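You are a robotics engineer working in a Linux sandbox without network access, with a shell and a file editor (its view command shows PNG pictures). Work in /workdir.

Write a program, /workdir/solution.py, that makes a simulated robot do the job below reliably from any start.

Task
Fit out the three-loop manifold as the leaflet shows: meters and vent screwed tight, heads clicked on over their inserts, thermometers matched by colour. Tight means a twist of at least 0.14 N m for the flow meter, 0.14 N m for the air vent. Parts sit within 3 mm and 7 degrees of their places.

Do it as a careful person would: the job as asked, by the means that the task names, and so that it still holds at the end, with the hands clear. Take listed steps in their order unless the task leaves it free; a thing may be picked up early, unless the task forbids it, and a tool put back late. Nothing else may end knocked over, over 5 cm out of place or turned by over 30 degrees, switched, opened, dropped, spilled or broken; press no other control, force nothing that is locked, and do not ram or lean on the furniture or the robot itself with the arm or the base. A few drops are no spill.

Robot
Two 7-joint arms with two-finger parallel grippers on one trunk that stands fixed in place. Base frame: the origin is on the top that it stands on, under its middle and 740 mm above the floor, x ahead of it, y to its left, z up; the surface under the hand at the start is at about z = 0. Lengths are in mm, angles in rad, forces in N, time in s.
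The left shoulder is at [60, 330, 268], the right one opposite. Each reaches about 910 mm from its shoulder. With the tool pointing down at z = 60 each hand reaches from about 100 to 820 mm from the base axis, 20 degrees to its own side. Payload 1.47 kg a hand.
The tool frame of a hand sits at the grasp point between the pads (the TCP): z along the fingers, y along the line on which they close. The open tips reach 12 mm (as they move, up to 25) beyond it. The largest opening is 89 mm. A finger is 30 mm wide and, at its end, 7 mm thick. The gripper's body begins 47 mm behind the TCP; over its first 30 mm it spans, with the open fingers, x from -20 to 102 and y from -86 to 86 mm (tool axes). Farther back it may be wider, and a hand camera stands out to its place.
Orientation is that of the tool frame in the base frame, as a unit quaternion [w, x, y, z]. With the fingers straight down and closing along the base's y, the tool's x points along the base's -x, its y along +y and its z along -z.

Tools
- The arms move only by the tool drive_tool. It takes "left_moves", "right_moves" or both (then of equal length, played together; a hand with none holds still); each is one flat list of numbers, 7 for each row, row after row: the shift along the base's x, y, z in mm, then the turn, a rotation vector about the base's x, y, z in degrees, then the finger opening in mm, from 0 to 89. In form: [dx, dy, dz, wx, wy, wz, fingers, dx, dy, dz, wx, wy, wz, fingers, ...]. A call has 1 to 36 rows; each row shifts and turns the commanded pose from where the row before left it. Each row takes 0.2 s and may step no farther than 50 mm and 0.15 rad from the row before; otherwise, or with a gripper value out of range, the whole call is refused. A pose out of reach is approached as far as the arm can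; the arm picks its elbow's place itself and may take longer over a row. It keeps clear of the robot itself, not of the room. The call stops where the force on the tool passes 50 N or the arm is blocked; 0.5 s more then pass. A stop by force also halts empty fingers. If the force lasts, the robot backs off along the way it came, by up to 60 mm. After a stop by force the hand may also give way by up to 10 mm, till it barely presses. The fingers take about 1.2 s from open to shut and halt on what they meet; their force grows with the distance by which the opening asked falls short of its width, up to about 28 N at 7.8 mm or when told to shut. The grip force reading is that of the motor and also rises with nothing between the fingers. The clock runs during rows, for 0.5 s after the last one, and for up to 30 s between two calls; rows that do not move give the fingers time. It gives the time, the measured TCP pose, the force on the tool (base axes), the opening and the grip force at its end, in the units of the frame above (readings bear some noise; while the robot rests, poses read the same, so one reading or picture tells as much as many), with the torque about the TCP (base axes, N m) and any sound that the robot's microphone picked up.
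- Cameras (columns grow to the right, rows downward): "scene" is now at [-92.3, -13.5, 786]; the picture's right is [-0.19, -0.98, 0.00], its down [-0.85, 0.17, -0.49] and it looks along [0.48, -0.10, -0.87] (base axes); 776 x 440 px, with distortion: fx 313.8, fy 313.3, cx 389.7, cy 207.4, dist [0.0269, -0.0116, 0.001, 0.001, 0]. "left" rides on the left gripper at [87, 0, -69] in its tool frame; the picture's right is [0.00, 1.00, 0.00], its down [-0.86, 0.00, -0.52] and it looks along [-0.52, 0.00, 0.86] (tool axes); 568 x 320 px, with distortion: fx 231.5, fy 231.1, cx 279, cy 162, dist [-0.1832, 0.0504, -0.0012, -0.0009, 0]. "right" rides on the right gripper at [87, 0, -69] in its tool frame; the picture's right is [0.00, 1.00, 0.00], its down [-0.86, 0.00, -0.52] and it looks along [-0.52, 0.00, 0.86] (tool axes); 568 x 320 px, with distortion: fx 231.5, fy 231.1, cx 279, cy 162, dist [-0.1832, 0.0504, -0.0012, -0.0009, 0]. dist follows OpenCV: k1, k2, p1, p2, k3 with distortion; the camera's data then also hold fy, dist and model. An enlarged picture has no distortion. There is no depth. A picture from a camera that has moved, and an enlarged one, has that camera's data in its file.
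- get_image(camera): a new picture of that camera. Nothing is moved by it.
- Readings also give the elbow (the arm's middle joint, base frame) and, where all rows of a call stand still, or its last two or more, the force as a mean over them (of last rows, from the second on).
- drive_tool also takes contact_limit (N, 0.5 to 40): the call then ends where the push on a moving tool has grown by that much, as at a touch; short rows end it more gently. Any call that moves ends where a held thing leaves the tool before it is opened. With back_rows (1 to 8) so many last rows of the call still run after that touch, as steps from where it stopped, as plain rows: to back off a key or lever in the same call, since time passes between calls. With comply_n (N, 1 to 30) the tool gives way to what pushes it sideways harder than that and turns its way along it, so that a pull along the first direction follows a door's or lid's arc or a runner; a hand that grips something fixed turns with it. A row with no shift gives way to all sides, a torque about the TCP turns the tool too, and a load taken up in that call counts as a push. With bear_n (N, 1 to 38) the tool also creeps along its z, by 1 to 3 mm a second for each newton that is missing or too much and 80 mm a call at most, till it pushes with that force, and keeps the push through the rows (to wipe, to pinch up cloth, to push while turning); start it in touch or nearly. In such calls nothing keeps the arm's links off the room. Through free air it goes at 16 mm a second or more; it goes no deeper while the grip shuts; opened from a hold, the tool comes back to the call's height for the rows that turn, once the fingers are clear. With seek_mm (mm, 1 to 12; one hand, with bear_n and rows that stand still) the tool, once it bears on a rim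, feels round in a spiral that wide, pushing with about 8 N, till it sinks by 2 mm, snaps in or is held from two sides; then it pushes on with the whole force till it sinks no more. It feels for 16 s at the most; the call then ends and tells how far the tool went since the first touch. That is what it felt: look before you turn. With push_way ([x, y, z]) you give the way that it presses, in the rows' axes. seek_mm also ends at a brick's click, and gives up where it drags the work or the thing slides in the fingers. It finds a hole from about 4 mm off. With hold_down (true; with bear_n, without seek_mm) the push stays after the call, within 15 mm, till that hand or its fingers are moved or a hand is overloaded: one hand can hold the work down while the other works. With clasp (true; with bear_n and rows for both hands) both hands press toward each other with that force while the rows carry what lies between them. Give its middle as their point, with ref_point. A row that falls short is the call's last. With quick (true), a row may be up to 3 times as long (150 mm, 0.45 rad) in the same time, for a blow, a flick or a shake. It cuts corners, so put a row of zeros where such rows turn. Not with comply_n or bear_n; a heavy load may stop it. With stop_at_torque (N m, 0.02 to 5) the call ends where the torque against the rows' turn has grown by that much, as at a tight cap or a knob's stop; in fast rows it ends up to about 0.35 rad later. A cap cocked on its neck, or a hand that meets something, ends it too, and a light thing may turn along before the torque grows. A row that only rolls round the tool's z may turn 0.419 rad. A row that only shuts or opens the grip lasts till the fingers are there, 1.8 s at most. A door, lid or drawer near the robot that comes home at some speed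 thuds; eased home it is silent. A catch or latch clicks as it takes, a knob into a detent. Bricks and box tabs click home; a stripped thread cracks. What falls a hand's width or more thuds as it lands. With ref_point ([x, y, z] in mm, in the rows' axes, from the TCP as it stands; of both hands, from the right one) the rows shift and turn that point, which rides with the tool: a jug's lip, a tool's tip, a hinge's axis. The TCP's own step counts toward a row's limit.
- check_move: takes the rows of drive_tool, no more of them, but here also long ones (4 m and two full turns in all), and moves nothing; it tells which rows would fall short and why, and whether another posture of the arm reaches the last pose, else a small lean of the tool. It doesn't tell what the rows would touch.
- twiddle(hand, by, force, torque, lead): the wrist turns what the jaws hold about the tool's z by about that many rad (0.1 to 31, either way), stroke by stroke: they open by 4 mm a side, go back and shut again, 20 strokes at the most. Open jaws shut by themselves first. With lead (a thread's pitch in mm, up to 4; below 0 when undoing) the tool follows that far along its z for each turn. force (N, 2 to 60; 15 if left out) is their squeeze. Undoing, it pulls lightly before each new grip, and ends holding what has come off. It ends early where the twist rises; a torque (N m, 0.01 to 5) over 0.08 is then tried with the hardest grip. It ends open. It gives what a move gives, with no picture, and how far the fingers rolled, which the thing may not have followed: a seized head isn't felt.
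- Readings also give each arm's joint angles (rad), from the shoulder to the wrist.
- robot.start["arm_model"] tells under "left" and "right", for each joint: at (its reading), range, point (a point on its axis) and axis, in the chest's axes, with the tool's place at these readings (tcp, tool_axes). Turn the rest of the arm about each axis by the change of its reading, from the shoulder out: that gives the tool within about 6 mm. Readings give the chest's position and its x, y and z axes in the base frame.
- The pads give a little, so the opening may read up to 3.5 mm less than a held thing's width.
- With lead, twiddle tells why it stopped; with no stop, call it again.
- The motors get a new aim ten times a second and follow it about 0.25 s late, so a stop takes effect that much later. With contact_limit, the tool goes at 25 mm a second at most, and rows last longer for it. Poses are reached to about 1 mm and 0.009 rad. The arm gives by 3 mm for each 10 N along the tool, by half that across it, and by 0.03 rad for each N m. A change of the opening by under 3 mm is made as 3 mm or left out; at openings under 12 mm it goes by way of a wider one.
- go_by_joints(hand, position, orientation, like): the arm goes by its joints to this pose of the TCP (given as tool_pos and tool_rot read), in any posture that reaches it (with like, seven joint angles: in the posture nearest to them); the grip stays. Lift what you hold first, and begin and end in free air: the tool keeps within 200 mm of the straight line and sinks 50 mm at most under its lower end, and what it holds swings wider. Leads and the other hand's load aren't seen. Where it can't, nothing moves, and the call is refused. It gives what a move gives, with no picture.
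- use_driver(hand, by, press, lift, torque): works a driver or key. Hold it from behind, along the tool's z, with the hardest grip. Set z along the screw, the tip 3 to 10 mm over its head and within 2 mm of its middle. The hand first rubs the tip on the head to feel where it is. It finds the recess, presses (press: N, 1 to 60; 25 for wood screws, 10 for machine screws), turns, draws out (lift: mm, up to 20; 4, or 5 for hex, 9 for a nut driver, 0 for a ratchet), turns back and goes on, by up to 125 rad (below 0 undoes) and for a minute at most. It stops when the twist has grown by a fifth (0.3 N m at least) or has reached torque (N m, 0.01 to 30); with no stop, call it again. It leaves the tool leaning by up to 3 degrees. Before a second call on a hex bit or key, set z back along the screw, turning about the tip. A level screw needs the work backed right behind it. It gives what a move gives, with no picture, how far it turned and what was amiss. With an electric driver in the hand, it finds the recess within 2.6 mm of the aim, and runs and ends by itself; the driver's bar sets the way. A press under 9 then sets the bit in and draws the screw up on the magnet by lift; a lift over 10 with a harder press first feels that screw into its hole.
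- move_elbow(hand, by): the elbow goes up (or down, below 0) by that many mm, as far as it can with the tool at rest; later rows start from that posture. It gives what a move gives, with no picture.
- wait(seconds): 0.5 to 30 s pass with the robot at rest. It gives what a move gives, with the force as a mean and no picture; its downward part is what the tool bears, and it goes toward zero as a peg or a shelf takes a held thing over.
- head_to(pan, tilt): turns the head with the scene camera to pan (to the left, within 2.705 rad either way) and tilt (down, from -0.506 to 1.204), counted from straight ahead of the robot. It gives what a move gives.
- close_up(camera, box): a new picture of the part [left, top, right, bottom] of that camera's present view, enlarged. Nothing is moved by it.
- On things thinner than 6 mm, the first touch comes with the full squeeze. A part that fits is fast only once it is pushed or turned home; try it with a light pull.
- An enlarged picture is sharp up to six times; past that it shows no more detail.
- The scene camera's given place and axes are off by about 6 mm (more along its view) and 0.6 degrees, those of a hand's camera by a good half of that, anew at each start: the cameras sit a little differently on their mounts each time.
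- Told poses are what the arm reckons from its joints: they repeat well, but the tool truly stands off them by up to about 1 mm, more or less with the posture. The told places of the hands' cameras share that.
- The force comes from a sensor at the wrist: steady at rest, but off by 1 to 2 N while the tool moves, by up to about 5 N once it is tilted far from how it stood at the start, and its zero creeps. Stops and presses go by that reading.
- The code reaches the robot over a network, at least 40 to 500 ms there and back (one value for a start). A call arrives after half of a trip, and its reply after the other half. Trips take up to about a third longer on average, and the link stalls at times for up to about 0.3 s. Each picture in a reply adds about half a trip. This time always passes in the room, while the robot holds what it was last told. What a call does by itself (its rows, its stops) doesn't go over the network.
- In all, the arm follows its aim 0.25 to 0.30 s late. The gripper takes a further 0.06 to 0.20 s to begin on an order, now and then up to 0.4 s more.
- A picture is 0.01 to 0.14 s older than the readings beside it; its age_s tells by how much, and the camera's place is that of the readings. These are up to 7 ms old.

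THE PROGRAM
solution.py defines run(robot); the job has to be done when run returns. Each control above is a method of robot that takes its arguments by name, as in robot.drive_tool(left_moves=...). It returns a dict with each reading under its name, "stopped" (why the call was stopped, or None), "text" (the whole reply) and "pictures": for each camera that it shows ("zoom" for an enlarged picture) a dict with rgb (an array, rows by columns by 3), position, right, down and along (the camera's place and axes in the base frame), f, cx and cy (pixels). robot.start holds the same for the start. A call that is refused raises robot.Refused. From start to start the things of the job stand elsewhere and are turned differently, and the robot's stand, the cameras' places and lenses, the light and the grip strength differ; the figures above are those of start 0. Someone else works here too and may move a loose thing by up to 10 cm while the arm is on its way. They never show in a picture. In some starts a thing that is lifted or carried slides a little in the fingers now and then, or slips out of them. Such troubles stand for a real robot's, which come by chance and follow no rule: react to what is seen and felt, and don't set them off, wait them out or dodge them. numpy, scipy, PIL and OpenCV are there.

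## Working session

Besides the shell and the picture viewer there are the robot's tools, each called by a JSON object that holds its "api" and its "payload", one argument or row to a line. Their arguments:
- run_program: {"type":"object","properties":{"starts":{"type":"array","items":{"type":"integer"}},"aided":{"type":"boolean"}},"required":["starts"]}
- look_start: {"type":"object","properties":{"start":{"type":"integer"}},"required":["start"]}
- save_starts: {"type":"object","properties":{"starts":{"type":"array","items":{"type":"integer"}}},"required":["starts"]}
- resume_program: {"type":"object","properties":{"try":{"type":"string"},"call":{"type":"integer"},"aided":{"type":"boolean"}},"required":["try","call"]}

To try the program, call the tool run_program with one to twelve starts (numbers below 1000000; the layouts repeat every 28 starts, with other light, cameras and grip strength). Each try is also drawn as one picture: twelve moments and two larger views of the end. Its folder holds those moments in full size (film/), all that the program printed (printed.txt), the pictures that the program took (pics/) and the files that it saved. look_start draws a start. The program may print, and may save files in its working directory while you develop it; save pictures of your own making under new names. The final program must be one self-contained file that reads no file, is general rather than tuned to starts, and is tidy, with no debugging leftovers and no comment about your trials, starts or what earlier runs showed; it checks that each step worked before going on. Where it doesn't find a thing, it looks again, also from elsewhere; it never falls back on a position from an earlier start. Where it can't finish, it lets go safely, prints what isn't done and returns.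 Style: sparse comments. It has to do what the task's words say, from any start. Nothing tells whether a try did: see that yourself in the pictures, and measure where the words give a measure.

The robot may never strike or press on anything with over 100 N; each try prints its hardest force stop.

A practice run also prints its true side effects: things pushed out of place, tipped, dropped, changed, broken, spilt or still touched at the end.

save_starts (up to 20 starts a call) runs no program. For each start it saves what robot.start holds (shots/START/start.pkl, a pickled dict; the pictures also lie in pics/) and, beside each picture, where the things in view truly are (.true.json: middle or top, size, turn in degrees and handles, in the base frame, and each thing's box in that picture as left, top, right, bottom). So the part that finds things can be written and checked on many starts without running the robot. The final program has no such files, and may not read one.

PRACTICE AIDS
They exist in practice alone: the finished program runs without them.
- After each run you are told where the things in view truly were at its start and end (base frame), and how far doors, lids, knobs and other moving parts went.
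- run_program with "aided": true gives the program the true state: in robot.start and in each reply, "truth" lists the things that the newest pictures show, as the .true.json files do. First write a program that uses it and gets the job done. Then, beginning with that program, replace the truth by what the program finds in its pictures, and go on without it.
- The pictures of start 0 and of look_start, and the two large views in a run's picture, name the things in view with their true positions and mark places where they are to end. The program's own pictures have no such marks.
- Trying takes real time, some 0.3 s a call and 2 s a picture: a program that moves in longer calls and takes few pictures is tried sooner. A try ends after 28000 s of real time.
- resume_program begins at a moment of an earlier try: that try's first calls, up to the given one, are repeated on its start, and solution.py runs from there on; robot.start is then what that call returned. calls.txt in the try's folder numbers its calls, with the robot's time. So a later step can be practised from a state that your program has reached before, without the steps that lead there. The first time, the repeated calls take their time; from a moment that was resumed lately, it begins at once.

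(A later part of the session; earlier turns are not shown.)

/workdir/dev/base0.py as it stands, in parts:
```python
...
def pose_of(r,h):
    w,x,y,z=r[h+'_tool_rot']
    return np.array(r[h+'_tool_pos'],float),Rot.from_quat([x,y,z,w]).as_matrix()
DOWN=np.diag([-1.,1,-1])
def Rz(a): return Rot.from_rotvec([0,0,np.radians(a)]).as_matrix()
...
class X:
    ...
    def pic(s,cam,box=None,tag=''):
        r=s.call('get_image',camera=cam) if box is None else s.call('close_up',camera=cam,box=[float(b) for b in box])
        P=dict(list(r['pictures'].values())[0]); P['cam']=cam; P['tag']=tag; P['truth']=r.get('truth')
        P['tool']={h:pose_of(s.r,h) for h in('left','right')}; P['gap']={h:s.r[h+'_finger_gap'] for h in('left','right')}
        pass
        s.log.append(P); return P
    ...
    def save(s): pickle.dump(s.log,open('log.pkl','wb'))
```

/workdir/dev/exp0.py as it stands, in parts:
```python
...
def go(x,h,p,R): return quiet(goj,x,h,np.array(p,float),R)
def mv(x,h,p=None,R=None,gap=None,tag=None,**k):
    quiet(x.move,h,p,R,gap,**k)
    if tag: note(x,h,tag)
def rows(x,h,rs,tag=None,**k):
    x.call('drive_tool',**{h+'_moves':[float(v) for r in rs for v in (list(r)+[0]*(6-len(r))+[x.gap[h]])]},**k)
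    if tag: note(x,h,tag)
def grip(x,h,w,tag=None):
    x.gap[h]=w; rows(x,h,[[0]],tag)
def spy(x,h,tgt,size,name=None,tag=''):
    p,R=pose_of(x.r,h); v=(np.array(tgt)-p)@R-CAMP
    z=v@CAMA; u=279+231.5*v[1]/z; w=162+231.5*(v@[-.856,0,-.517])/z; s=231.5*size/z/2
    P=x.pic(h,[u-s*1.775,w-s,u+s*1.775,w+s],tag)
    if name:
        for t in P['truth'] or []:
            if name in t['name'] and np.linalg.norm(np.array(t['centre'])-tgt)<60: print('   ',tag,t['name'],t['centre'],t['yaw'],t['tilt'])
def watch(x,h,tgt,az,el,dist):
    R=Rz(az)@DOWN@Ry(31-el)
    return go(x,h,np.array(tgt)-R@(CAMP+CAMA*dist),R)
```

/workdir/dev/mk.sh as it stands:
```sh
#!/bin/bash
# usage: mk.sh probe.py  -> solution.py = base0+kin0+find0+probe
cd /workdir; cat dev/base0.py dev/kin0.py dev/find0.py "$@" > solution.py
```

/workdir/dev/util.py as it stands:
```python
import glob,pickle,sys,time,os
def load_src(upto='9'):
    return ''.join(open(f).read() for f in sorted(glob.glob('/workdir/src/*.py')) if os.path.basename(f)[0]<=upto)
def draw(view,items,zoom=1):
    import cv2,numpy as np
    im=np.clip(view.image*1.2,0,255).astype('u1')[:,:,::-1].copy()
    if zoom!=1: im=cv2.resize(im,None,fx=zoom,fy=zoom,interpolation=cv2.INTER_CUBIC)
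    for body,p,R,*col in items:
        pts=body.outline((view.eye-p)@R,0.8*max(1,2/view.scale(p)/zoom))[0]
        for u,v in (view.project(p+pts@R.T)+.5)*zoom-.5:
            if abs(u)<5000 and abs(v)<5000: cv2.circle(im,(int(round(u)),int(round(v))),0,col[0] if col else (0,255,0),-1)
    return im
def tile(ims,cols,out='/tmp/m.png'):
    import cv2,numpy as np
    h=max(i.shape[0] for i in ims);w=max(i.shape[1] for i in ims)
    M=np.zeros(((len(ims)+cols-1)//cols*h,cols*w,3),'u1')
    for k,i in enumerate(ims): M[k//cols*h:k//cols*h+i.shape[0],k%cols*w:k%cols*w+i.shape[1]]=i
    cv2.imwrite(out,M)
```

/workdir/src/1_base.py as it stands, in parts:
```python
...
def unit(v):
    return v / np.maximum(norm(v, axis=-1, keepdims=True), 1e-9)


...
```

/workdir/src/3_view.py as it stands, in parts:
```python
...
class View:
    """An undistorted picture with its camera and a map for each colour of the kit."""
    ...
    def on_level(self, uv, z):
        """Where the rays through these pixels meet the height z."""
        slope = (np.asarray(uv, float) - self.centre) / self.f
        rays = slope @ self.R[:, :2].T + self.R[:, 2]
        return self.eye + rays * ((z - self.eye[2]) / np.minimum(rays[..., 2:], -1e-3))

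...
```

View /tmp/m.png

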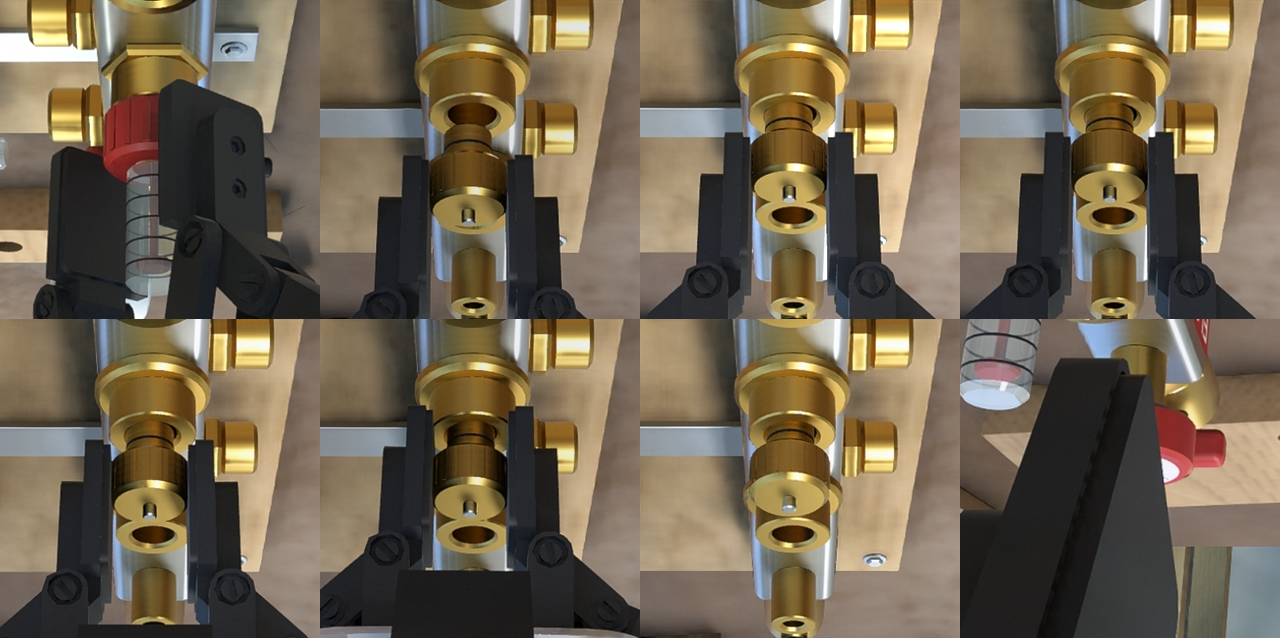

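View /tmp/m2.png

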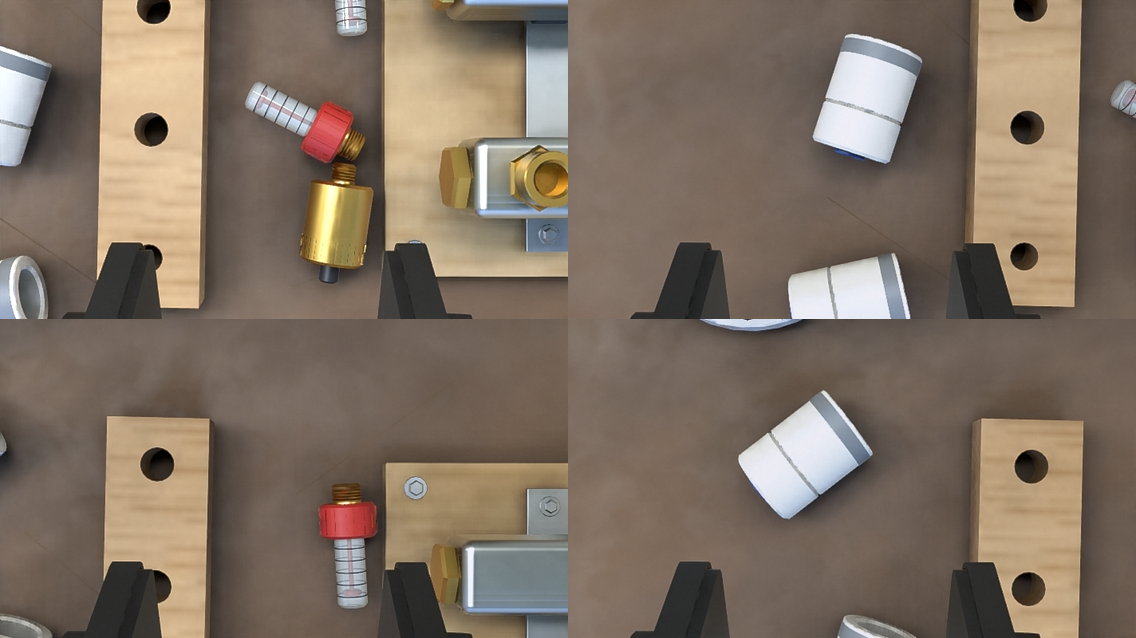

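```bash
cd /workdir
sed -n '36,46p' runs/011_start22/calls.txt | tr '\n' ';'; python3 - <<'E'
import pickle,sys
sys.path.insert(0,'dev')
from util import *
exec(load_src('3'))
L=pickle.load(open('runs/011_start22/log.pkl','rb')); x=pickle.load(open('/tmp/x22.pkl','rb'))
v=View(L[4],'right',(1,1,1),x[:6]); a,b=v.on_level([[885-568,42],[851-568,155]],20); print(a,b,unit(b-a))
v=View(L[6],'right',(1,1,1),x[:6]); a,b=v.on_level([[847-568,424-319],[763-568,486-319]],20); print(a,b,unit(b-a))
v=View(L[3],'right',(1,1,1),x[:6]); a,b=v.on_level([[345,165],[328,282]],16); print(a,b,unit(b-a)); a,b=v.on_level([[361,152],[250,93]],14); print(a,b,unit(b-a))
E
```

```text
36 181.1 s go_by_joints;37 181.2 s close_up;38 182.6 s go_by_joints;39 182.7 s close_up;40 185.4 s go_by_joints;41 191.0 s go_by_joints;42 192.7 s drive_tool;43 193.9 s drive_tool;44 195.4 s drive_tool;45 197.0 s drive_tool;46 199.1 s go_by_joints;[ 272.29298213 -260.5221828    20.        ] [ 328.38822319 -277.0468023    20.        ] [ 0.95924497 -0.28257581  0.        ]
[ 173.63078852 -279.35497316   20.        ] [ 204.67086658 -320.80478074   20.        ] [ 0.59941553 -0.80043802  0.        ]
[332.1904113  -95.00187781  16.        ] [ 391.06688603 -103.49257556   16.        ] [ 0.98976088 -0.14273546  0.        ]
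[325.61862127 -86.71323291  14.        ] [ 295.83443439 -142.92763749   14.        ] [-0.46817769 -0.88363434  0.        ]
```

```bash
cd /workdir; cat > /tmp/p4.py <<'E'
def frame(z,y):
    z=unit(z); y=unit(y); return np.stack([np.cross(y,z),y,z],1)
def run(robot):
    x=X(robot); h='left'; x.gap[h]=0; x.gap['right']=41.4
    V=np.array([244.4,105.1,77.5])
    rows(x,h,[[0,0,-2]]*12,'touch',contact_limit=3)
    rows(x,h,[[0]]*4,'seek',bear_n=12,seek_mm=3); spy(x,'right',V+[0,0,15],90,'insert','seek')
    rows(x,h,[[0]]*5,'bear',bear_n=20); spy(x,'right',V+[0,0,15],90,'insert','bear')
    grip(x,h,40,'open'); mv(x,h,V+[0,0,130]); spy(x,'right',V+[0,0,15],90,'insert','free')
    go(x,h,[250,450,250],DOWN); watch(x,h,V+[0,0,35],-90,65,330)
    h='right'; a=np.array([.955,-.295,0]); Zv=np.array([0,0,1.]); c=np.array([300,-270,20.])
    R=frame(-a-Zv,np.cross(a,Zv)); 
    if R[2,0]<0: R=R*[-1,-1,1]
    p=c+a*4-R[:,2]*8
    go(x,h,[300,-270,250],DOWN); go(x,h,p-R[:,2]*110,R); grip(x,h,58); x.pic(h,[279-140,320-158,279+140,320],'pre'); mv(x,h,p,tag='at'); grip(x,h,0,'shut'); mv(x,h,p+[0,0,130]); x.pic(h,[279-140,320-158,279+140,320],'held')
    R2=Rot.from_rotvec(np.cross(a,Zv)*np.pi/2).as_matrix()@R; R2=Rz(-140)@R2
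    c2=np.array([330,-420,27.]); p2=c2+R2@R.T@(p-c)
    go(x,h,p2+[0,0,100],R2); mv(x,h,p2+[0,0,5]); x.pic(h,[279-140,320-158,279+140,320],'held'); rows(x,h,[[0,0,-1.5]]*8,'touch',contact_limit=4)
    grip(x,h,58,'open'); mv(x,h,pose_of(x.r,h)[0]-R2[:,2]*90); spy(x,h,c2,120,'head','stood')
    c2=np.array([t['centre'] for t in x.log[-1]['truth'] if 'head' in t['name'] and t['centre'][1]<-380][0])
    R=Rz(90)@DOWN; go(x,h,c2+[0,0,130],R); mv(x,h,c2+[0,0,22]); grip(x,h,0,'shut'); mv(x,h,c2+[0,0,180]); x.pic(h,[279-140,320-158,279+140,320],'held')
    go(x,h,V+[0,0,140],R); mv(x,h,V+[0,0,49+24],tag='over'); spy(x,'left',V+[0,0,35],110,'head','over')
    rows(x,h,[[0,0,-2]]*20,'touch',contact_limit=3); spy(x,'left',V+[0,0,35],110,'head','touch')
    rows(x,h,[[0]]*4,'seek',bear_n=15,seek_mm=3); spy(x,'left',V+[0,0,35],110,'head','seek')
    grip(x,h,56,'open'); mv(x,h,V+[0,0,110]); spy(x,'left',V+[0,0,35],110,'head','free')
    grip(x,h,0); rows(x,h,[[0,0,-2]]*25,'touch',contact_limit=3)
    for n in (8,15,25,35):
        rows(x,h,[[0]]*5,'bear%d'%n,bear_n=n); spy(x,'left',V+[0,0,35],110,'head','bear')
    mv(x,h,V+[0,0,130]); spy(x,'left',V+[0,0,35],110,'head','free')
    x.save()
E
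sed -i "s/l\[:150\]/l[:260].replace('; the commanded pose now lies on the row'+chr(39)+'s line, as far along as the tool got','')/" dev/exp0.py; dev/mk.sh dev/exp0.py /tmp/p4.py
```

```text
(no output)
```

{"api": "resume_program", "payload": {
  "try": "011_start22",
  "call": 47,
  "aided": true
}}

```text
start 22: the program ran to its end; ended at 297 s after 52 calls; force stops 1, the hardest at 50 N; side effects: none; picture: runs/012_start22/film.png
truly, at the start (base frame, mm): valve insert middle [368.0, 478.0, 27.0], turned -83.0 degrees; valve insert middle [316.0, 395.0, 15.0], turned 151.0 degrees; red thermometer middle [390.0, 547.0, 22.0], turned -83.0 degrees; actuator head middle [401.0, -277.0, 20.0], turned -78.0 degrees; flow meter middle [234.0, -94.0, 14.0], turned 93.0 degrees; actuator head middle [300.0, -270.0, 20.0], turned -18.0 degrees; flow meter middle [254.0, -190.0, 45.0], turned -91.0 degrees; actuator head middle [188.0, -300.0, 20.0], turned -52.0 degrees; flow meter middle [309.0, -116.0, 14.0], turned -27.0 degrees; air vent middle [360.0, -100.0, 16.0], turned 172.0 degrees; manifold leaflet middle [564.0, 134.0, 133.0], turned -81.0 degrees; valve holder middle [364.0, 514.0, 12.0], turned -83.0 degrees; staple carton middle [570.0, 600.0, 35.0], turned -78.0 degrees; meter holder middle [286.0, -190.0, 12.0], turned -91.0 degrees
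truly, at the end (base frame, mm): blue thermometer middle [191.0, 610.0, 18.0], turned 54.0 degrees; actuator head middle [401.0, -277.0, 20.0], turned -78.0 degrees; flow meter middle [234.0, -94.0, 14.0], turned 93.0 degrees; actuator head middle [245.0, 106.0, 92.0], turned 23.0 degrees; flow meter middle [336.0, 105.0, 115.0], turned -149.0 degrees; actuator head middle [188.0, -300.0, 20.0], turned -52.0 degrees; flow meter middle [309.0, -116.0, 14.0], turned -27.0 degrees; air vent middle [360.0, -100.0, 16.0], turned 172.0 degrees; manifold leaflet middle [564.0, 134.0, 133.0], turned -81.0 degrees; valve holder middle [364.0, 514.0, 12.0], turned -83.0 degrees; meter holder middle [286.0, -191.0, 12.0], turned -91.0 degrees
F [0.1, 0.0, -0.2] T [-0.01, 0.01, -0.01] w 39.5 0.1 
    free valve insert [244.0, 104.0, 83.0] 149.0 4
at t234 [310.4, -273.2, 25.9] F [0.4, 0.5, 0.4] T [-0.06, -0.02, 0.07] w 57.8 0.1 
shut t236 [311.6, -272.4, 27.7] F [1.3, -0.5, 4.7] T [-0.01, 0.11, 0.05] w 39.5 27.5 
touch t246 [335.1, -418.6, 39.2] F [0.2, 0.6, 1.2] T [-0.02, 0.04, 0.02] w 39.5 28.0 ['stopped in row 4 (right hand): the force on the tool changed by as much as was asked']
open t247 [335.1, -418.6, 39.1] F [0.3, 0.4, 0.4] T [-0.02, 0.0, 0.02] w 58.5 0.0 
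    stood actuator head [328.0, -421.0, 27.0] 22.0 0
shut t254 [328.5, -421.1, 48.7] F [0.2, 0.3, 0.4] T [-0.07, 0.03, 0.01] w 39.5 27.4 
over t261 [244.5, 106.0, 151.0] F [0.3, 0.3, -0.4] T [-0.05, 0.04, 0.01] w 39.5 27.5 
    over actuator head [244.0, 106.0, 129.0] 23.0 0
touch t265 [244.2, 105.7, 121.2] F [0.2, 0.3, -0.2] T [-0.08, 0.03, 0.0] w 39.5 26.9 ['stopped in row 17 (right hand): the force on the tool changed by as much as was asked']
    touch actuator head [244.0, 105.0, 100.0] 23.0 0
seek t279 [243.8, 107.3, 117.2] F [-0.2, 0.3, 0.7] T [-0.07, 0.1, 0.04] w 39.5 27.2 ['the right tool went since the first touch: [-0.3, 1.6, -3.0]', 'stopped in row 4 (right hand): it sank and bears again, or is held from two sides; the commanded pose is now the measured one']
    seek actuator head [244.0, 106.0, 96.0] 23.0 2
open t281 [243.8, 107.3, 117.1] F [0.2, 0.2, 0.4] T [-0.02, 0.04, 0.0] w 55.5 0.0 
    free actuator head [244.0, 106.0, 96.0] 23.0 2
touch t289 [244.3, 104.9, 147.3] F [0.0, 0.0, 0.8] T [-0.05, 0.03, 0.01] w 0.0 22.9 ['stopped in row 22 (right hand): the force on the tool changed by as much as was asked']
bear8 t290 [244.3, 105.1, 147.2] F [-1.3, -3.1, 8.4] T [-0.24, 0.07, -0.01] w 0.0 21.8 
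    bear actuator head [244.0, 106.0, 96.0] 23.0 2
bear15 t292 [244.8, 105.4, 147.1] F [-2.7, -6.0, 14.5] T [-0.42, 0.12, -0.01] w 0.0 21.7 
    bear actuator head [244.0, 106.0, 96.0] 23.0 3
bear25 t294 [246.9, 106.2, 146.5] F [-1.4, -7.5, 25.1] T [-0.64, 0.15, 0.06] w 0.0 22.5 
    bear actuator head [245.0, 107.0, 95.0] 23.0 5
bear35 t296 [247.4, 105.8, 143.4] F [-0.6, -0.3, 2.2] T [-0.05, 0.06, 0.0] w 0.0 22.0 ['heard: snap', 'stops so far: 1, the hardest at 50 N', 'stopped in row 3 (right hand): the force on the tool passed its limit at 50 N (the readings are from after the stop); the commanded pose is now the measured one']
    bear actuator head [245.0, 106.0, 92.0] 23.0 3
    free actuator head [245.0, 106.0, 92.0] 23.0 3
```

```bash
cd /workdir; head -7 runs/012_start22/printed.txt | cut -c1-400; python3 - <<'E'
import pickle,sys
sys.path.insert(0,'dev')
from util import *
L=pickle.load(open('runs/012_start22/log.pkl','rb'))
print([(k,P['tag']) for k,P in enumerate(L)])
tile([L[k]['rgb'][:,124:444,::-1] for k in (0,2,3,4,5,7,8,9,10,11,14,len(L)-1)],4)
E
```

```text
touch t202 [244.6, 105.3, 115.4] F [-0.5, 0.0, -0.3] T [0.0, 0.06, 0.0] w 22.8 28.2 ['stopped in row 5 (left hand): the force on the tool changed by as much as was asked']
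seek t214 [242.7, 105.2, 108.8] F [-0.6, 0.4, 0.2] T [0.02, -0.01, 0.0] w 22.8 27.7 ['the left tool went since the first touch: [-1.8, 0.2, -6.4]', 'stopped in row 4 (left hand): it sank and bears again, or is held from two sides; the commanded pose is now the measured one']
    seek valve insert [244.0, 105.0, 84.0] 149.0 2
bear t215 [242.9, 103.8, 107.6] F [-6.4, 5.5, 18.8] T [0.17, 0.18, 0.01] w 22.8 27.6 
    bear valve insert [244.0, 104.0, 83.0] 149.0 4
open t217 [242.9, 103.8, 107.5] F [0.1, 0.0, -0.2] T [-0.01, 0.01, -0.01] w 39.5 0.1 
    free valve insert [244.0, 104.0, 83.0] 149.0 4
[(0, 'seek'), (1, 'bear'), (2, 'free'), (3, 'pre'), (4, 'held'), (5, 'held'), (6, 'stood'), (7, 'held'), (8, 'over'), (9, 'touch'), (10, 'seek'), (11, 'free'), (12, 'bear'), (13, 'bear'), (14, 'bear'), (15, 'bear'), (16, 'free')]
```

View /tmp/m.png

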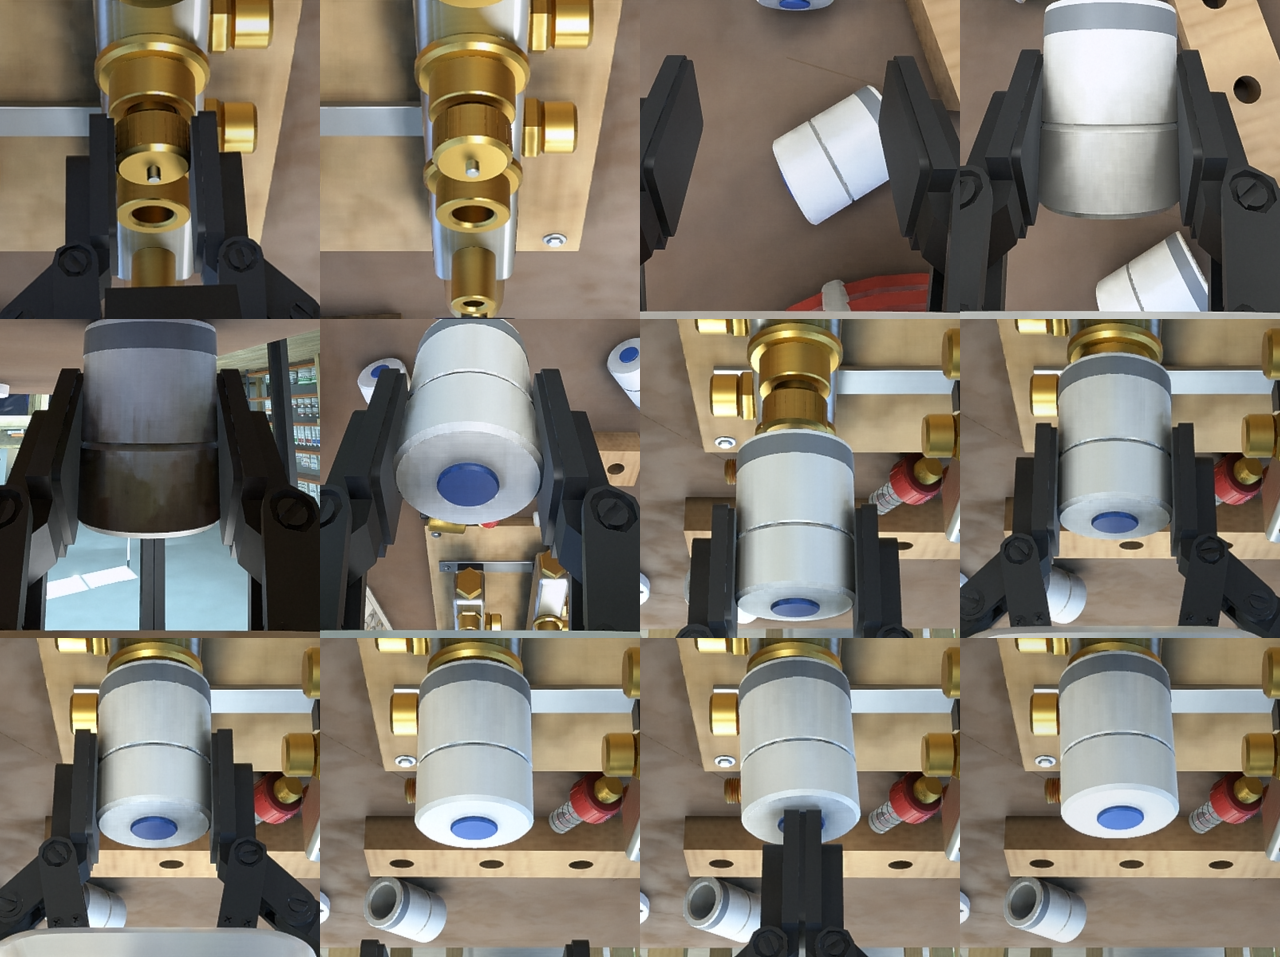

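```bash
cd /workdir
cat > /tmp/p5.py <<'E'
def run(robot):
    x=X(robot); h='left'; x.gap[h]=0; x.gap['right']=41.4
    V=np.array([244.4,105.1,77.5])
    def over(dx,dy):
        rows(x,h,[[0,0,20]]); mv(x,h,V+[dx,dy,46]); mv(x,h,V+[dx,dy,42])
    out=[]
    for dx,dy in [(d,0) for d in(-2.5,-2,-1.5,-1,-.5,0,.5,1.5)]+[(-1,d) for d in(-1.5,-.7,.7,1.5)]:
        over(dx,dy); p=pose_of(x.r,h)[0]; rows(x,h,[[0,0,-1.5]]*13,contact_limit=2); p1=pose_of(x.r,h)[0]
        print((dx,dy),(p-V).round(1),(p1-V).round(1),x.r[h+'_ft_force'],x.r[h+'_torque'])
    for name,n,row,k in (('S1',13,[0,0,-1.5],dict(comply_n=1.5,contact_limit=6)),('S1b',11,[0,0,-1.5],dict(comply_n=1.5)),('S3',12,[0],dict(comply_n=1,bear_n=5)),('S4',4,[0],dict(seek_mm=2,bear_n=5))):
        over(0.5,0.5)
        try: rows(x,h,[row]*n,name,**k)
        except robot.Refused as e: print(name,e)
        spy(x,'right',V+[0,0,15],90,'insert',name)
    for dx,dy in ((0.5,0.5),(-1,1.5),(1,0)):
        over(dx,dy); rows(x,h,[[0,0,-1.5]]*13,'S2',contact_limit=2); grip(x,h,28); spy(x,'right',V+[0,0,15],90,'insert','rel')
        mv(x,h,V+[-1,0,29.5]); grip(x,h,0); rows(x,h,[[0,0,10]])
    x.save()
E
dev/mk.sh dev/exp0.py /tmp/p5.py
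```

```text
(no output)
```

{"api": "resume_program", "payload": {
  "try": "011_start22",
  "call": 47,
  "aided": true
}}

```text
start 22: the program ran to its end; ended at 304 s after 95 calls; force stops 0; side effects: ufh insert2 is still touched; picture: runs/013_start22/film.png
truly, at the start (base frame, mm): valve insert middle [368.0, 478.0, 27.0], turned -83.0 degrees; valve insert middle [316.0, 395.0, 15.0], turned 151.0 degrees; red thermometer middle [390.0, 547.0, 22.0], turned -83.0 degrees; actuator head middle [401.0, -277.0, 20.0], turned -78.0 degrees; flow meter middle [234.0, -94.0, 14.0], turned 93.0 degrees; actuator head middle [300.0, -270.0, 20.0], turned -18.0 degrees; flow meter middle [254.0, -190.0, 45.0], turned -91.0 degrees; actuator head middle [188.0, -300.0, 20.0], turned -52.0 degrees; flow meter middle [309.0, -116.0, 14.0], turned -27.0 degrees; air vent middle [360.0, -100.0, 16.0], turned 172.0 degrees; manifold leaflet middle [564.0, 134.0, 133.0], turned -81.0 degrees; valve holder middle [364.0, 514.0, 12.0], turned -83.0 degrees; staple carton middle [570.0, 600.0, 35.0], turned -78.0 degrees; meter holder middle [286.0, -190.0, 12.0], turned -91.0 degrees
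truly, at the end (base frame, mm): valve insert middle [245.0, 111.0, 95.0], turned 156.0 degrees; blue thermometer middle [191.0, 610.0, 18.0], turned 54.0 degrees; actuator head middle [401.0, -277.0, 20.0], turned -78.0 degrees; flow meter middle [234.0, -94.0, 14.0], turned 93.0 degrees; actuator head middle [300.0, -270.0, 20.0], turned -18.0 degrees; flow meter middle [336.0, 105.0, 115.0], turned -149.0 degrees; actuator head middle [188.0, -300.0, 20.0], turned -52.0 degrees; flow meter middle [309.0, -116.0, 14.0], turned -27.0 degrees; air vent middle [360.0, -100.0, 16.0], turned 172.0 degrees; meter holder middle [286.0, -191.0, 12.0], turned -91.0 degrees; manifold leaflet middle [564.0, 134.0, 133.0], turned -81.0 degrees; valve holder middle [364.0, 514.0, 12.0], turned -83.0 degrees
(-2.5, 0) [-2.  -1.4 42.9] [-2.3 -0.6 38.3] [0.8, 0.2, -0.3] [0.03, 0.02, 0.0]
(-2, 0) [-2.4 -0.2 42. ] [-1.7 -0.3 37.8] [2.3, -0.5, -1.2] [0.01, -0.04, 0.0]
(-1.5, 0) [-1.1  0.2 41.5] [-1.1  0.1 37.6] [0.5, -0.4, 0.0] [-0.03, 0.03, 0.0]
(-1, 0) [-0.7 -0.7 41.8] [-0.7 -0.6 37.5] [0.2, -0.1, 0.1] [0.01, 0.02, 0.0]
(-0.5, 0) [-0.9 -0.2 41.7] [-0.4 -0.4 37.6] [0.3, -0.2, 0.4] [-0.01, 0.03, 0.0]
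(0, 0) [ 0.7 -0.3 41.5] [ 0.5 -0.2 38.1] [-0.8, 0.0, -0.1] [0.01, 0.01, 0.0]
(0.5, 0) [ 1.   0.2 41.4] [-0.1  0.  37.7] [-1.9, -1.7, -1.3] [-0.03, 0.06, -0.01]
(1.5, 0) [ 1.6  0.1 41.5] [ 1.1  0.4 38.9] [-0.6, -0.1, -0.3] [0.02, 0.03, 0.0]
(-1, -1.5) [-0.2 -1.6 42.5] [-0.4 -1.1 38.3] [-0.3, 0.5, -0.2] [0.01, 0.0, 0.0]
(-1, -0.7) [-0.6 -1.6 42.1] [-0.9 -1.  37.7] [-0.5, 0.9, 1.2] [0.04, 0.02, 0.0]
(-1, 0.7) [ 0.1  0.2 42.2] [-0.4  0.4 37.4] [0.0, -0.4, 0.4] [0.02, -0.02, 0.0]
(-1, 1.5) [-0.8  1.2 42. ] [-0.7  0.6 37.5] [0.4, -1.3, -0.5] [0.0, 0.02, 0.0]
S1 t254 [244.4, 104.9, 115.3] F [-0.8, -1.0, -0.5] T [-0.04, 0.05, 0.0] w 22.8 28.1 ['stopped in row 6 (left hand): the force on the tool changed by as much as was asked']
    S1 valve insert [245.0, 105.0, 90.0] 150.0 0
S1b t260 [243.4, 105.2, 111.0] F [-0.6, 0.8, 15.4] T [0.03, 0.09, 0.01] w 22.8 27.9 
    S1b valve insert [244.0, 105.0, 86.0] 150.0 1
S3 t266 [243.3, 107.5, 112.6] F [-0.7, 0.1, 4.0] T [0.0, 0.03, -0.01] w 22.8 28.1 
    S3 valve insert [244.0, 107.0, 87.0] 151.0 9
S4 t276 [242.3, 107.6, 110.2] F [0.3, -0.2, 0.0] T [0.05, 0.02, 0.0] w 22.8 27.5 ['the left tool went since the first touch: [-2.5, 1.0, -6.2]', 'stopped in row 4 (left hand): it sank and bears again, or is held from two sides; the commanded pose is now the measured one']
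    S4 valve insert [243.0, 107.0, 84.0] 150.0 10
S2 t280 [244.7, 105.9, 117.1] F [-0.3, 0.4, 0.2] T [0.02, 0.02, 0.01] w 22.8 27.8 ['stopped in row 4 (left hand): the force on the tool changed by as much as was asked']
    rel valve insert [245.0, 111.0, 86.0] 155.0 34
S2 t290 [243.7, 105.6, 109.5] F [-0.1, -1.0, 0.0] T [-0.03, 0.08, 0.0] w 23.2 28.0 ['stopped in row 9 (left hand): the force on the tool changed by as much as was asked']
    rel valve insert [244.0, 111.0, 86.0] 160.0 35
S2 t300 [245.3, 105.6, 110.6] F [-0.7, -0.5, -0.4] T [0.05, 0.04, -0.02] w 22.8 28.2 ['stopped in row 8 (left hand): the force on the tool changed by as much as was asked']
    rel valve insert [245.0, 111.0, 86.0] 155.0 36
```

```bash
cd /workdir; head -14 runs/013_start22/printed.txt | cut -c1-300
```

```text
(-2.5, 0) [-2.  -1.4 42.9] [-2.3 -0.6 38.3] [0.8, 0.2, -0.3] [0.03, 0.02, 0.0]
(-2, 0) [-2.4 -0.2 42. ] [-1.7 -0.3 37.8] [2.3, -0.5, -1.2] [0.01, -0.04, 0.0]
(-1.5, 0) [-1.1  0.2 41.5] [-1.1  0.1 37.6] [0.5, -0.4, 0.0] [-0.03, 0.03, 0.0]
(-1, 0) [-0.7 -0.7 41.8] [-0.7 -0.6 37.5] [0.2, -0.1, 0.1] [0.01, 0.02, 0.0]
(-0.5, 0) [-0.9 -0.2 41.7] [-0.4 -0.4 37.6] [0.3, -0.2, 0.4] [-0.01, 0.03, 0.0]
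(0, 0) [ 0.7 -0.3 41.5] [ 0.5 -0.2 38.1] [-0.8, 0.0, -0.1] [0.01, 0.01, 0.0]
(0.5, 0) [ 1.   0.2 41.4] [-0.1  0.  37.7] [-1.9, -1.7, -1.3] [-0.03, 0.06, -0.01]
(1.5, 0) [ 1.6  0.1 41.5] [ 1.1  0.4 38.9] [-0.6, -0.1, -0.3] [0.02, 0.03, 0.0]
(-1, -1.5) [-0.2 -1.6 42.5] [-0.4 -1.1 38.3] [-0.3, 0.5, -0.2] [0.01, 0.0, 0.0]
(-1, -0.7) [-0.6 -1.6 42.1] [-0.9 -1.  37.7] [-0.5, 0.9, 1.2] [0.04, 0.02, 0.0]
(-1, 0.7) [ 0.1  0.2 42.2] [-0.4  0.4 37.4] [0.0, -0.4, 0.4] [0.02, -0.02, 0.0]
(-1, 1.5) [-0.8  1.2 42. ] [-0.7  0.6 37.5] [0.4, -1.3, -0.5] [0.0, 0.02, 0.0]
S1 t254 [244.4, 104.9, 115.3] F [-0.8, -1.0, -0.5] T [-0.04, 0.05, 0.0] w 22.8 28.1 ['stopped in row 6 (left hand): the force on the tool changed by as much as was asked']
    S1 valve insert [245.0, 105.0, 90.0] 150.0 0
```

```bash
cd /workdir; cat > /tmp/p6.py <<'E'
def run(robot):
    x=X(robot); h='left'; x.gap[h]=0; x.gap['right']=41.4
    V=np.array([244.4,105.1,77.5]); R=Rz(90)@DOWN
    def over(dx,dy):
        mv(x,h,V+[dx,dy,46]); mv(x,h,V+[dx,dy,42])
    def sp(tag): spy(x,'right',V+[0,0,15],70,'insert',tag)
    def press(ns):
        mv(x,h,V+[-.6,0,70]); grip(x,h,0); rows(x,h,[[0,0,-2]]*25,'tip',contact_limit=2)
        for n in ns: rows(x,h,[[0,0,-.75]]*n,'pr',comply_n=1.5); sp('pr')
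        mv(x,h,V+[0,0,120]); sp('end')
    over(-.6,-.2); rows(x,h,[[0,0,-1.5]]*13,'A',contact_limit=2); grip(x,h,30); sp('rel'); press((4,4,4,4))
    V=V+[0,65,0]
    go(x,h,[368,478,150],R); grip(x,h,44); mv(x,h,[368,478,52]); grip(x,h,0); mv(x,h,[368,478,200]); go(x,h,V+[0,0,110],R)
    over(-.6,-.2); rows(x,h,[[0,0,-1.5]]*13,'B',contact_limit=2); sp('B')
    for k in range(7):
        rows(x,h,[[0,0,-1]]*2,'B',comply_n=1); sp('B')
    grip(x,h,30); sp('rel')
    x.save()
E
sed -i "s/< *60: print/<32: print/" dev/exp0.py; dev/mk.sh dev/exp0.py /tmp/p6.py
```

```text
(no output)
```

{"api": "resume_program", "payload": {
  "try": "011_start22",
  "call": 47,
  "aided": true
}}

```text
start 22: the program ran to its end; ended at 242 s after 44 calls; force stops 0; side effects: none; picture: runs/014_start22/film.png
truly, at the start (base frame, mm): valve insert middle [368.0, 478.0, 27.0], turned -83.0 degrees; valve insert middle [316.0, 395.0, 15.0], turned 151.0 degrees; red thermometer middle [390.0, 547.0, 22.0], turned -83.0 degrees; actuator head middle [401.0, -277.0, 20.0], turned -78.0 degrees; flow meter middle [234.0, -94.0, 14.0], turned 93.0 degrees; actuator head middle [300.0, -270.0, 20.0], turned -18.0 degrees; flow meter middle [254.0, -190.0, 45.0], turned -91.0 degrees; actuator head middle [188.0, -300.0, 20.0], turned -52.0 degrees; flow meter middle [309.0, -116.0, 14.0], turned -27.0 degrees; air vent middle [360.0, -100.0, 16.0], turned 172.0 degrees; manifold leaflet middle [564.0, 134.0, 133.0], turned -81.0 degrees; valve holder middle [364.0, 514.0, 12.0], turned -83.0 degrees; staple carton middle [570.0, 600.0, 35.0], turned -78.0 degrees; meter holder middle [286.0, -190.0, 12.0], turned -91.0 degrees
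truly, at the end (base frame, mm): valve insert middle [153.0, 487.0, 15.0], turned -32.0 degrees; valve insert middle [244.0, 170.0, 89.0], turned -82.0 degrees; valve insert middle [245.0, 105.0, 85.0], turned 151.0 degrees; blue thermometer middle [191.0, 610.0, 18.0], turned 54.0 degrees; actuator head middle [401.0, -277.0, 20.0], turned -78.0 degrees; flow meter middle [234.0, -94.0, 14.0], turned 93.0 degrees; actuator head middle [300.0, -270.0, 20.0], turned -18.0 degrees; flow meter middle [336.0, 105.0, 115.0], turned -149.0 degrees; actuator head middle [188.0, -300.0, 20.0], turned -52.0 degrees; flow meter middle [309.0, -116.0, 14.0], turned -27.0 degrees; air vent middle [360.0, -100.0, 16.0], turned 172.0 degrees; meter holder middle [286.0, -191.0, 12.0], turned -91.0 degrees; manifold leaflet middle [564.0, 134.0, 133.0], turned -81.0 degrees; valve holder middle [363.0, 513.0, 12.0], turned -83.0 degrees
A t204 [243.7, 105.4, 114.8] F [0.1, -0.2, 0.0] T [-0.02, 0.02, -0.01] w 22.8 27.9 ['stopped in row 5 (left hand): the force on the tool changed by as much as was asked']
    rel valve insert [244.0, 105.0, 89.0] 151.0 1
tip t210 [244.1, 105.1, 128.3] F [0.0, -0.1, -0.1] T [0.0, 0.01, 0.0] w 0.0 22.7 ['stopped in row 12 (left hand): the force on the tool changed by as much as was asked']
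pr t212 [244.7, 104.7, 127.7] F [0.3, -0.3, 4.8] T [0.03, 0.04, 0.0] w 0.0 22.0 
    pr valve insert [245.0, 105.0, 89.0] 151.0 2
pr t213 [245.1, 103.7, 126.6] F [0.1, -0.5, 8.9] T [0.0, 0.02, -0.01] w 0.0 22.3 
    pr valve insert [245.0, 105.0, 88.0] 151.0 4
pr t215 [245.8, 103.3, 124.5] F [0.2, -0.9, 10.3] T [0.04, -0.05, -0.01] w 0.0 21.9 
    pr valve insert [245.0, 104.0, 86.0] 151.0 6
pr t216 [246.0, 102.8, 124.1] F [-0.3, 1.1, 15.1] T [0.02, 0.0, -0.01] w 0.0 21.7 
    pr valve insert [245.0, 104.0, 85.0] 151.0 7
    end valve insert [245.0, 105.0, 85.0] 151.0 5
B t232 [243.7, 169.9, 114.7] F [1.4, 0.6, -0.4] T [0.02, -0.07, 0.0] w 22.8 27.7 ['stopped in row 5 (left hand): the force on the tool changed by as much as was asked']
    B valve insert [244.0, 169.0, 90.0] -83.0 0
B t233 [243.8, 169.9, 114.7] F [-1.3, 2.3, 5.6] T [0.03, 0.09, -0.01] w 22.8 27.6 
    B valve insert [244.0, 169.0, 90.0] -83.0 0
B t234 [243.9, 169.9, 114.7] F [-3.6, 4.1, 10.8] T [0.09, 0.12, -0.01] w 22.8 27.7 
    B valve insert [244.0, 169.0, 90.0] -83.0 0
B t235 [244.0, 169.9, 114.6] F [-3.8, 5.0, 13.5] T [0.13, 0.25, -0.01] w 22.8 27.6 
    B valve insert [244.0, 169.0, 90.0] -83.0 0
B t237 [244.1, 170.0, 114.5] F [-6.4, 7.0, 18.7] T [0.15, 0.22, -0.02] w 22.8 27.7 
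    B valve insert [244.0, 169.0, 90.0] -83.0 0
B t238 [244.2, 169.4, 113.6] F [-8.0, 7.0, 22.0] T [0.19, 0.25, -0.04] w 22.8 27.8 
    B valve insert [244.0, 169.0, 90.0] -83.0 1
B t239 [244.0, 169.6, 112.4] F [-8.6, 6.0, 23.3] T [0.09, 0.22, -0.03] w 22.8 28.2 
    B valve insert [244.0, 169.0, 90.0] -82.0 1
B t240 [243.8, 169.2, 110.8] F [-8.6, 5.9, 24.1] T [0.09, 0.25, -0.03] w 22.8 28.0 
    B valve insert [244.0, 169.0, 89.0] -82.0 0
    rel valve insert [244.0, 170.0, 89.0] -82.0 1
```

```bash
cd /workdir; cat > /tmp/p7.py <<'E'
def run(robot):
    x=X(robot); h='left'; x.gap[h]=0; x.gap['right']=41.4
    V=np.array([244.4,105.1,77.5]); R=Rz(90)@DOWN
    def sp(tag): spy(x,'right',V+[0,0,15],70,'insert',tag)
    def pr(tag): print(tag,(pose_of(x.r,h)[0]-V).round(1),x.r[h+'_ft_force'],x.r[h+'_torque'],np.degrees(pose_of(x.r,h)[1][:2,2]).round(1),[l for l in x.r['text'].split('\n') if 'heard' in l])
    mv(x,h,V+[-.4,0,46]); mv(x,h,V+[-.4,0,42]); rows(x,h,[[0,0,-1.5]]*13,contact_limit=2); pr('touch')
    for k in range(22):
        F=np.array(x.r[h+'_ft_force']); d=F*.2
        if F[2]>21: d[2]=0
        else: d[2]=-1
        rows(x,h,[d,[0],[0]]); pr(k)
        if k%6==5: sp('')
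    sp('in')
    for k in range(9):
        F=np.array(x.r[h+'_ft_force']); d=F*.2; d[2]=2
        rows(x,h,[d,[0],[0]]); pr(k)
    sp('out')
    x.save()
E
dev/mk.sh dev/exp0.py /tmp/p7.py
```

```text
(no output)
```

{"api": "resume_program", "payload": {
  "try": "011_start22",
  "call": 47,
  "aided": true
}}

```text
start 22: the program ran to its end; ended at 243 s after 39 calls; force stops 0; side effects: ufh insert2 is still touched; picture: runs/015_start22/film.png
truly, at the start (base frame, mm): valve insert middle [368.0, 478.0, 27.0], turned -83.0 degrees; valve insert middle [316.0, 395.0, 15.0], turned 151.0 degrees; red thermometer middle [390.0, 547.0, 22.0], turned -83.0 degrees; actuator head middle [401.0, -277.0, 20.0], turned -78.0 degrees; flow meter middle [234.0, -94.0, 14.0], turned 93.0 degrees; actuator head middle [300.0, -270.0, 20.0], turned -18.0 degrees; flow meter middle [254.0, -190.0, 45.0], turned -91.0 degrees; actuator head middle [188.0, -300.0, 20.0], turned -52.0 degrees; flow meter middle [309.0, -116.0, 14.0], turned -27.0 degrees; air vent middle [360.0, -100.0, 16.0], turned 172.0 degrees; manifold leaflet middle [564.0, 134.0, 133.0], turned -81.0 degrees; valve holder middle [364.0, 514.0, 12.0], turned -83.0 degrees; staple carton middle [570.0, 600.0, 35.0], turned -78.0 degrees; meter holder middle [286.0, -190.0, 12.0], turned -91.0 degrees
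truly, at the end (base frame, mm): valve insert middle [244.0, 105.0, 81.0], turned 150.0 degrees; blue thermometer middle [191.0, 610.0, 18.0], turned 54.0 degrees; actuator head middle [401.0, -277.0, 20.0], turned -78.0 degrees; flow meter middle [234.0, -94.0, 14.0], turned 93.0 degrees; actuator head middle [300.0, -270.0, 20.0], turned -18.0 degrees; flow meter middle [336.0, 105.0, 115.0], turned -149.0 degrees; actuator head middle [188.0, -300.0, 20.0], turned -52.0 degrees; flow meter middle [309.0, -116.0, 14.0], turned -27.0 degrees; air vent middle [360.0, -100.0, 16.0], turned 172.0 degrees; meter holder middle [286.0, -191.0, 12.0], turned -91.0 degrees; manifold leaflet middle [564.0, 134.0, 133.0], turned -81.0 degrees; valve holder middle [364.0, 514.0, 12.0], turned -83.0 degrees
 -0.2 37.7] [0.1, -0.2, 0.3] [0.02, 0.02, -0.01] [0.2 0.1] []
0 [-0.1 -0.2 37.7] [-0.7, 0.8, 3.0] [0.02, 0.04, 0.0] [0.1 0.1] []
1 [-0.1 -0.3 37.7] [-1.7, 1.6, 5.3] [0.09, 0.05, 0.0] [0.1 0.2] []
2 [-0.2 -0.2 37.7] [-1.9, 0.8, 6.6] [0.02, 0.05, 0.0] [0.2 0. ] []
3 [-0.2 -0.2 37.7] [-2.8, 1.5, 9.3] [0.07, 0.05, 0.0] [0.2 0. ] []
4 [-0.4 -0.3 37.6] [-1.1, 4.0, 11.1] [0.14, 0.0, 0.01] [0.4 0.1] []
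5 [-0.4 -0.1 37.5] [-2.7, 1.4, 10.2] [-0.03, 0.06, 0.0] [ 0.2 -0.1] []
     valve insert [245.0, 105.0, 90.0] 151.0 1
6 [-0.7 -0.1 37.3] [-1.5, 3.1, 12.3] [0.09, -0.02, 0.01] [ 0.5 -0.2] []
7 [-0.7  0.1 37.2] [-3.7, 1.0, 13.8] [0.02, 0.08, 0.0] [ 0.4 -0.2] []
8 [-1.3  0.3 34.2] [-0.1, 0.4, 9.1] [0.02, 0.05, 0.02] [ 0.4 -0.2] []
9 [-1.3  0.3 33.9] [0.4, 0.5, 10.4] [0.04, 0.0, 0.02] [ 0.5 -0.2] []
10 [-1.3  0.2 33.8] [-0.6, 2.1, 13.4] [0.08, 0.05, 0.02] [ 0.5 -0.2] []
11 [-1.1  0.7 33.6] [-2.7, -0.7, 14.8] [0.0, 0.12, 0.0] [ 0.4 -0.4] []
     valve insert [244.0, 105.0, 86.0] 151.0 1
12 [-1.2  0.6 33.5] [-0.8, 0.6, 14.9] [0.03, 0.03, 0.01] [ 0.6 -0.4] []
13 [-0.9  0.  32. ] [-0.5, 0.9, 15.8] [0.02, 0.06, 0.01] [ 0.6 -0.4] []
14 [-0.8 -0.1 31.6] [-0.9, 1.2, 16.5] [0.04, 0.06, 0.01] [ 0.6 -0.4] []
15 [-0.8  0.  31.5] [-0.6, 0.2, 16.9] [-0.03, 0.08, 0.01] [ 0.6 -0.5] []
16 [-0.8  0.  31.5] [-1.3, 0.8, 19.2] [0.02, 0.11, 0.02] [ 0.6 -0.5] []
17 [-1.3 -0.2 30.8] [0.7, 2.0, 19.5] [0.06, 0.01, 0.02] [ 0.8 -0.5] []
     valve insert [244.0, 105.0, 83.0] 150.0 1
18 [-0.9 -0.1 29. ] [-0.8, -0.7, 19.6] [-0.01, 0.01, 0.0] [ 0.8 -0.6] []
19 [-0.9 -0.1 29. ] [-0.8, -0.6, 19.3] [-0.03, 0.02, 0.0] [ 0.8 -0.6] []
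20 [-1.   0.2 27.7] [1.0, 0.3, 20.1] [0.01, -0.04, 0.01] [ 0.9 -0.6] []
21 [-0.8  0.2 27.2] [-1.6, -0.1, 22.2] [0.0, 0.04, 0.02] [ 0.7 -0.7] []
    in valve insert [244.0, 105.0, 80.0] 150.0 0
0 [-1.  -0.1 27.4] [2.3, -0.4, 18.1] [0.01, 0.0, 0.02] [ 0.8 -0.6] []
1 [-0.9 -0.1 27.4] [1.4, -2.5, 11.4] [-0.12, -0.04, 0.03] [ 0.7 -0.6] []
2 [-0.9 -0.1 27.4] [3.0, -4.8, 6.2] [-0.14, -0.06, 0.03] [ 0.7 -0.6] []
3 [-0.9 -0.1 27.4] [3.6, -4.6, 2.0] [-0.18, -0.17, 0.04] [ 0.7 -0.6] []
4 [-0.9 -0.1 27.4] [4.6, -4.1, -1.6] [-0.18, -0.15, 0.03] [ 0.7 -0.4] []
5 [-0.8 -0.2 27.5] [2.9, -5.4, -5.5] [-0.18, -0.06, 0.0] [ 0.5 -0.3] []
6 [-0.7 -0.3 27.5] [2.0, -2.7, -8.0] [-0.15, -0.11, 0.01] [ 0.3 -0.2] []
7 [-0.7 -0.3 27.5] [3.0, -3.9, -10.5] [-0.1, -0.12, 0.02] [0.3 0. ] []
8 [-1.  0. 28.] [3.2, -2.7, -12.7] [-0.08, -0.06, 0.01] [0.1 0.2] []
    out valve insert [244.0, 105.0, 81.0] 150.0 1
```

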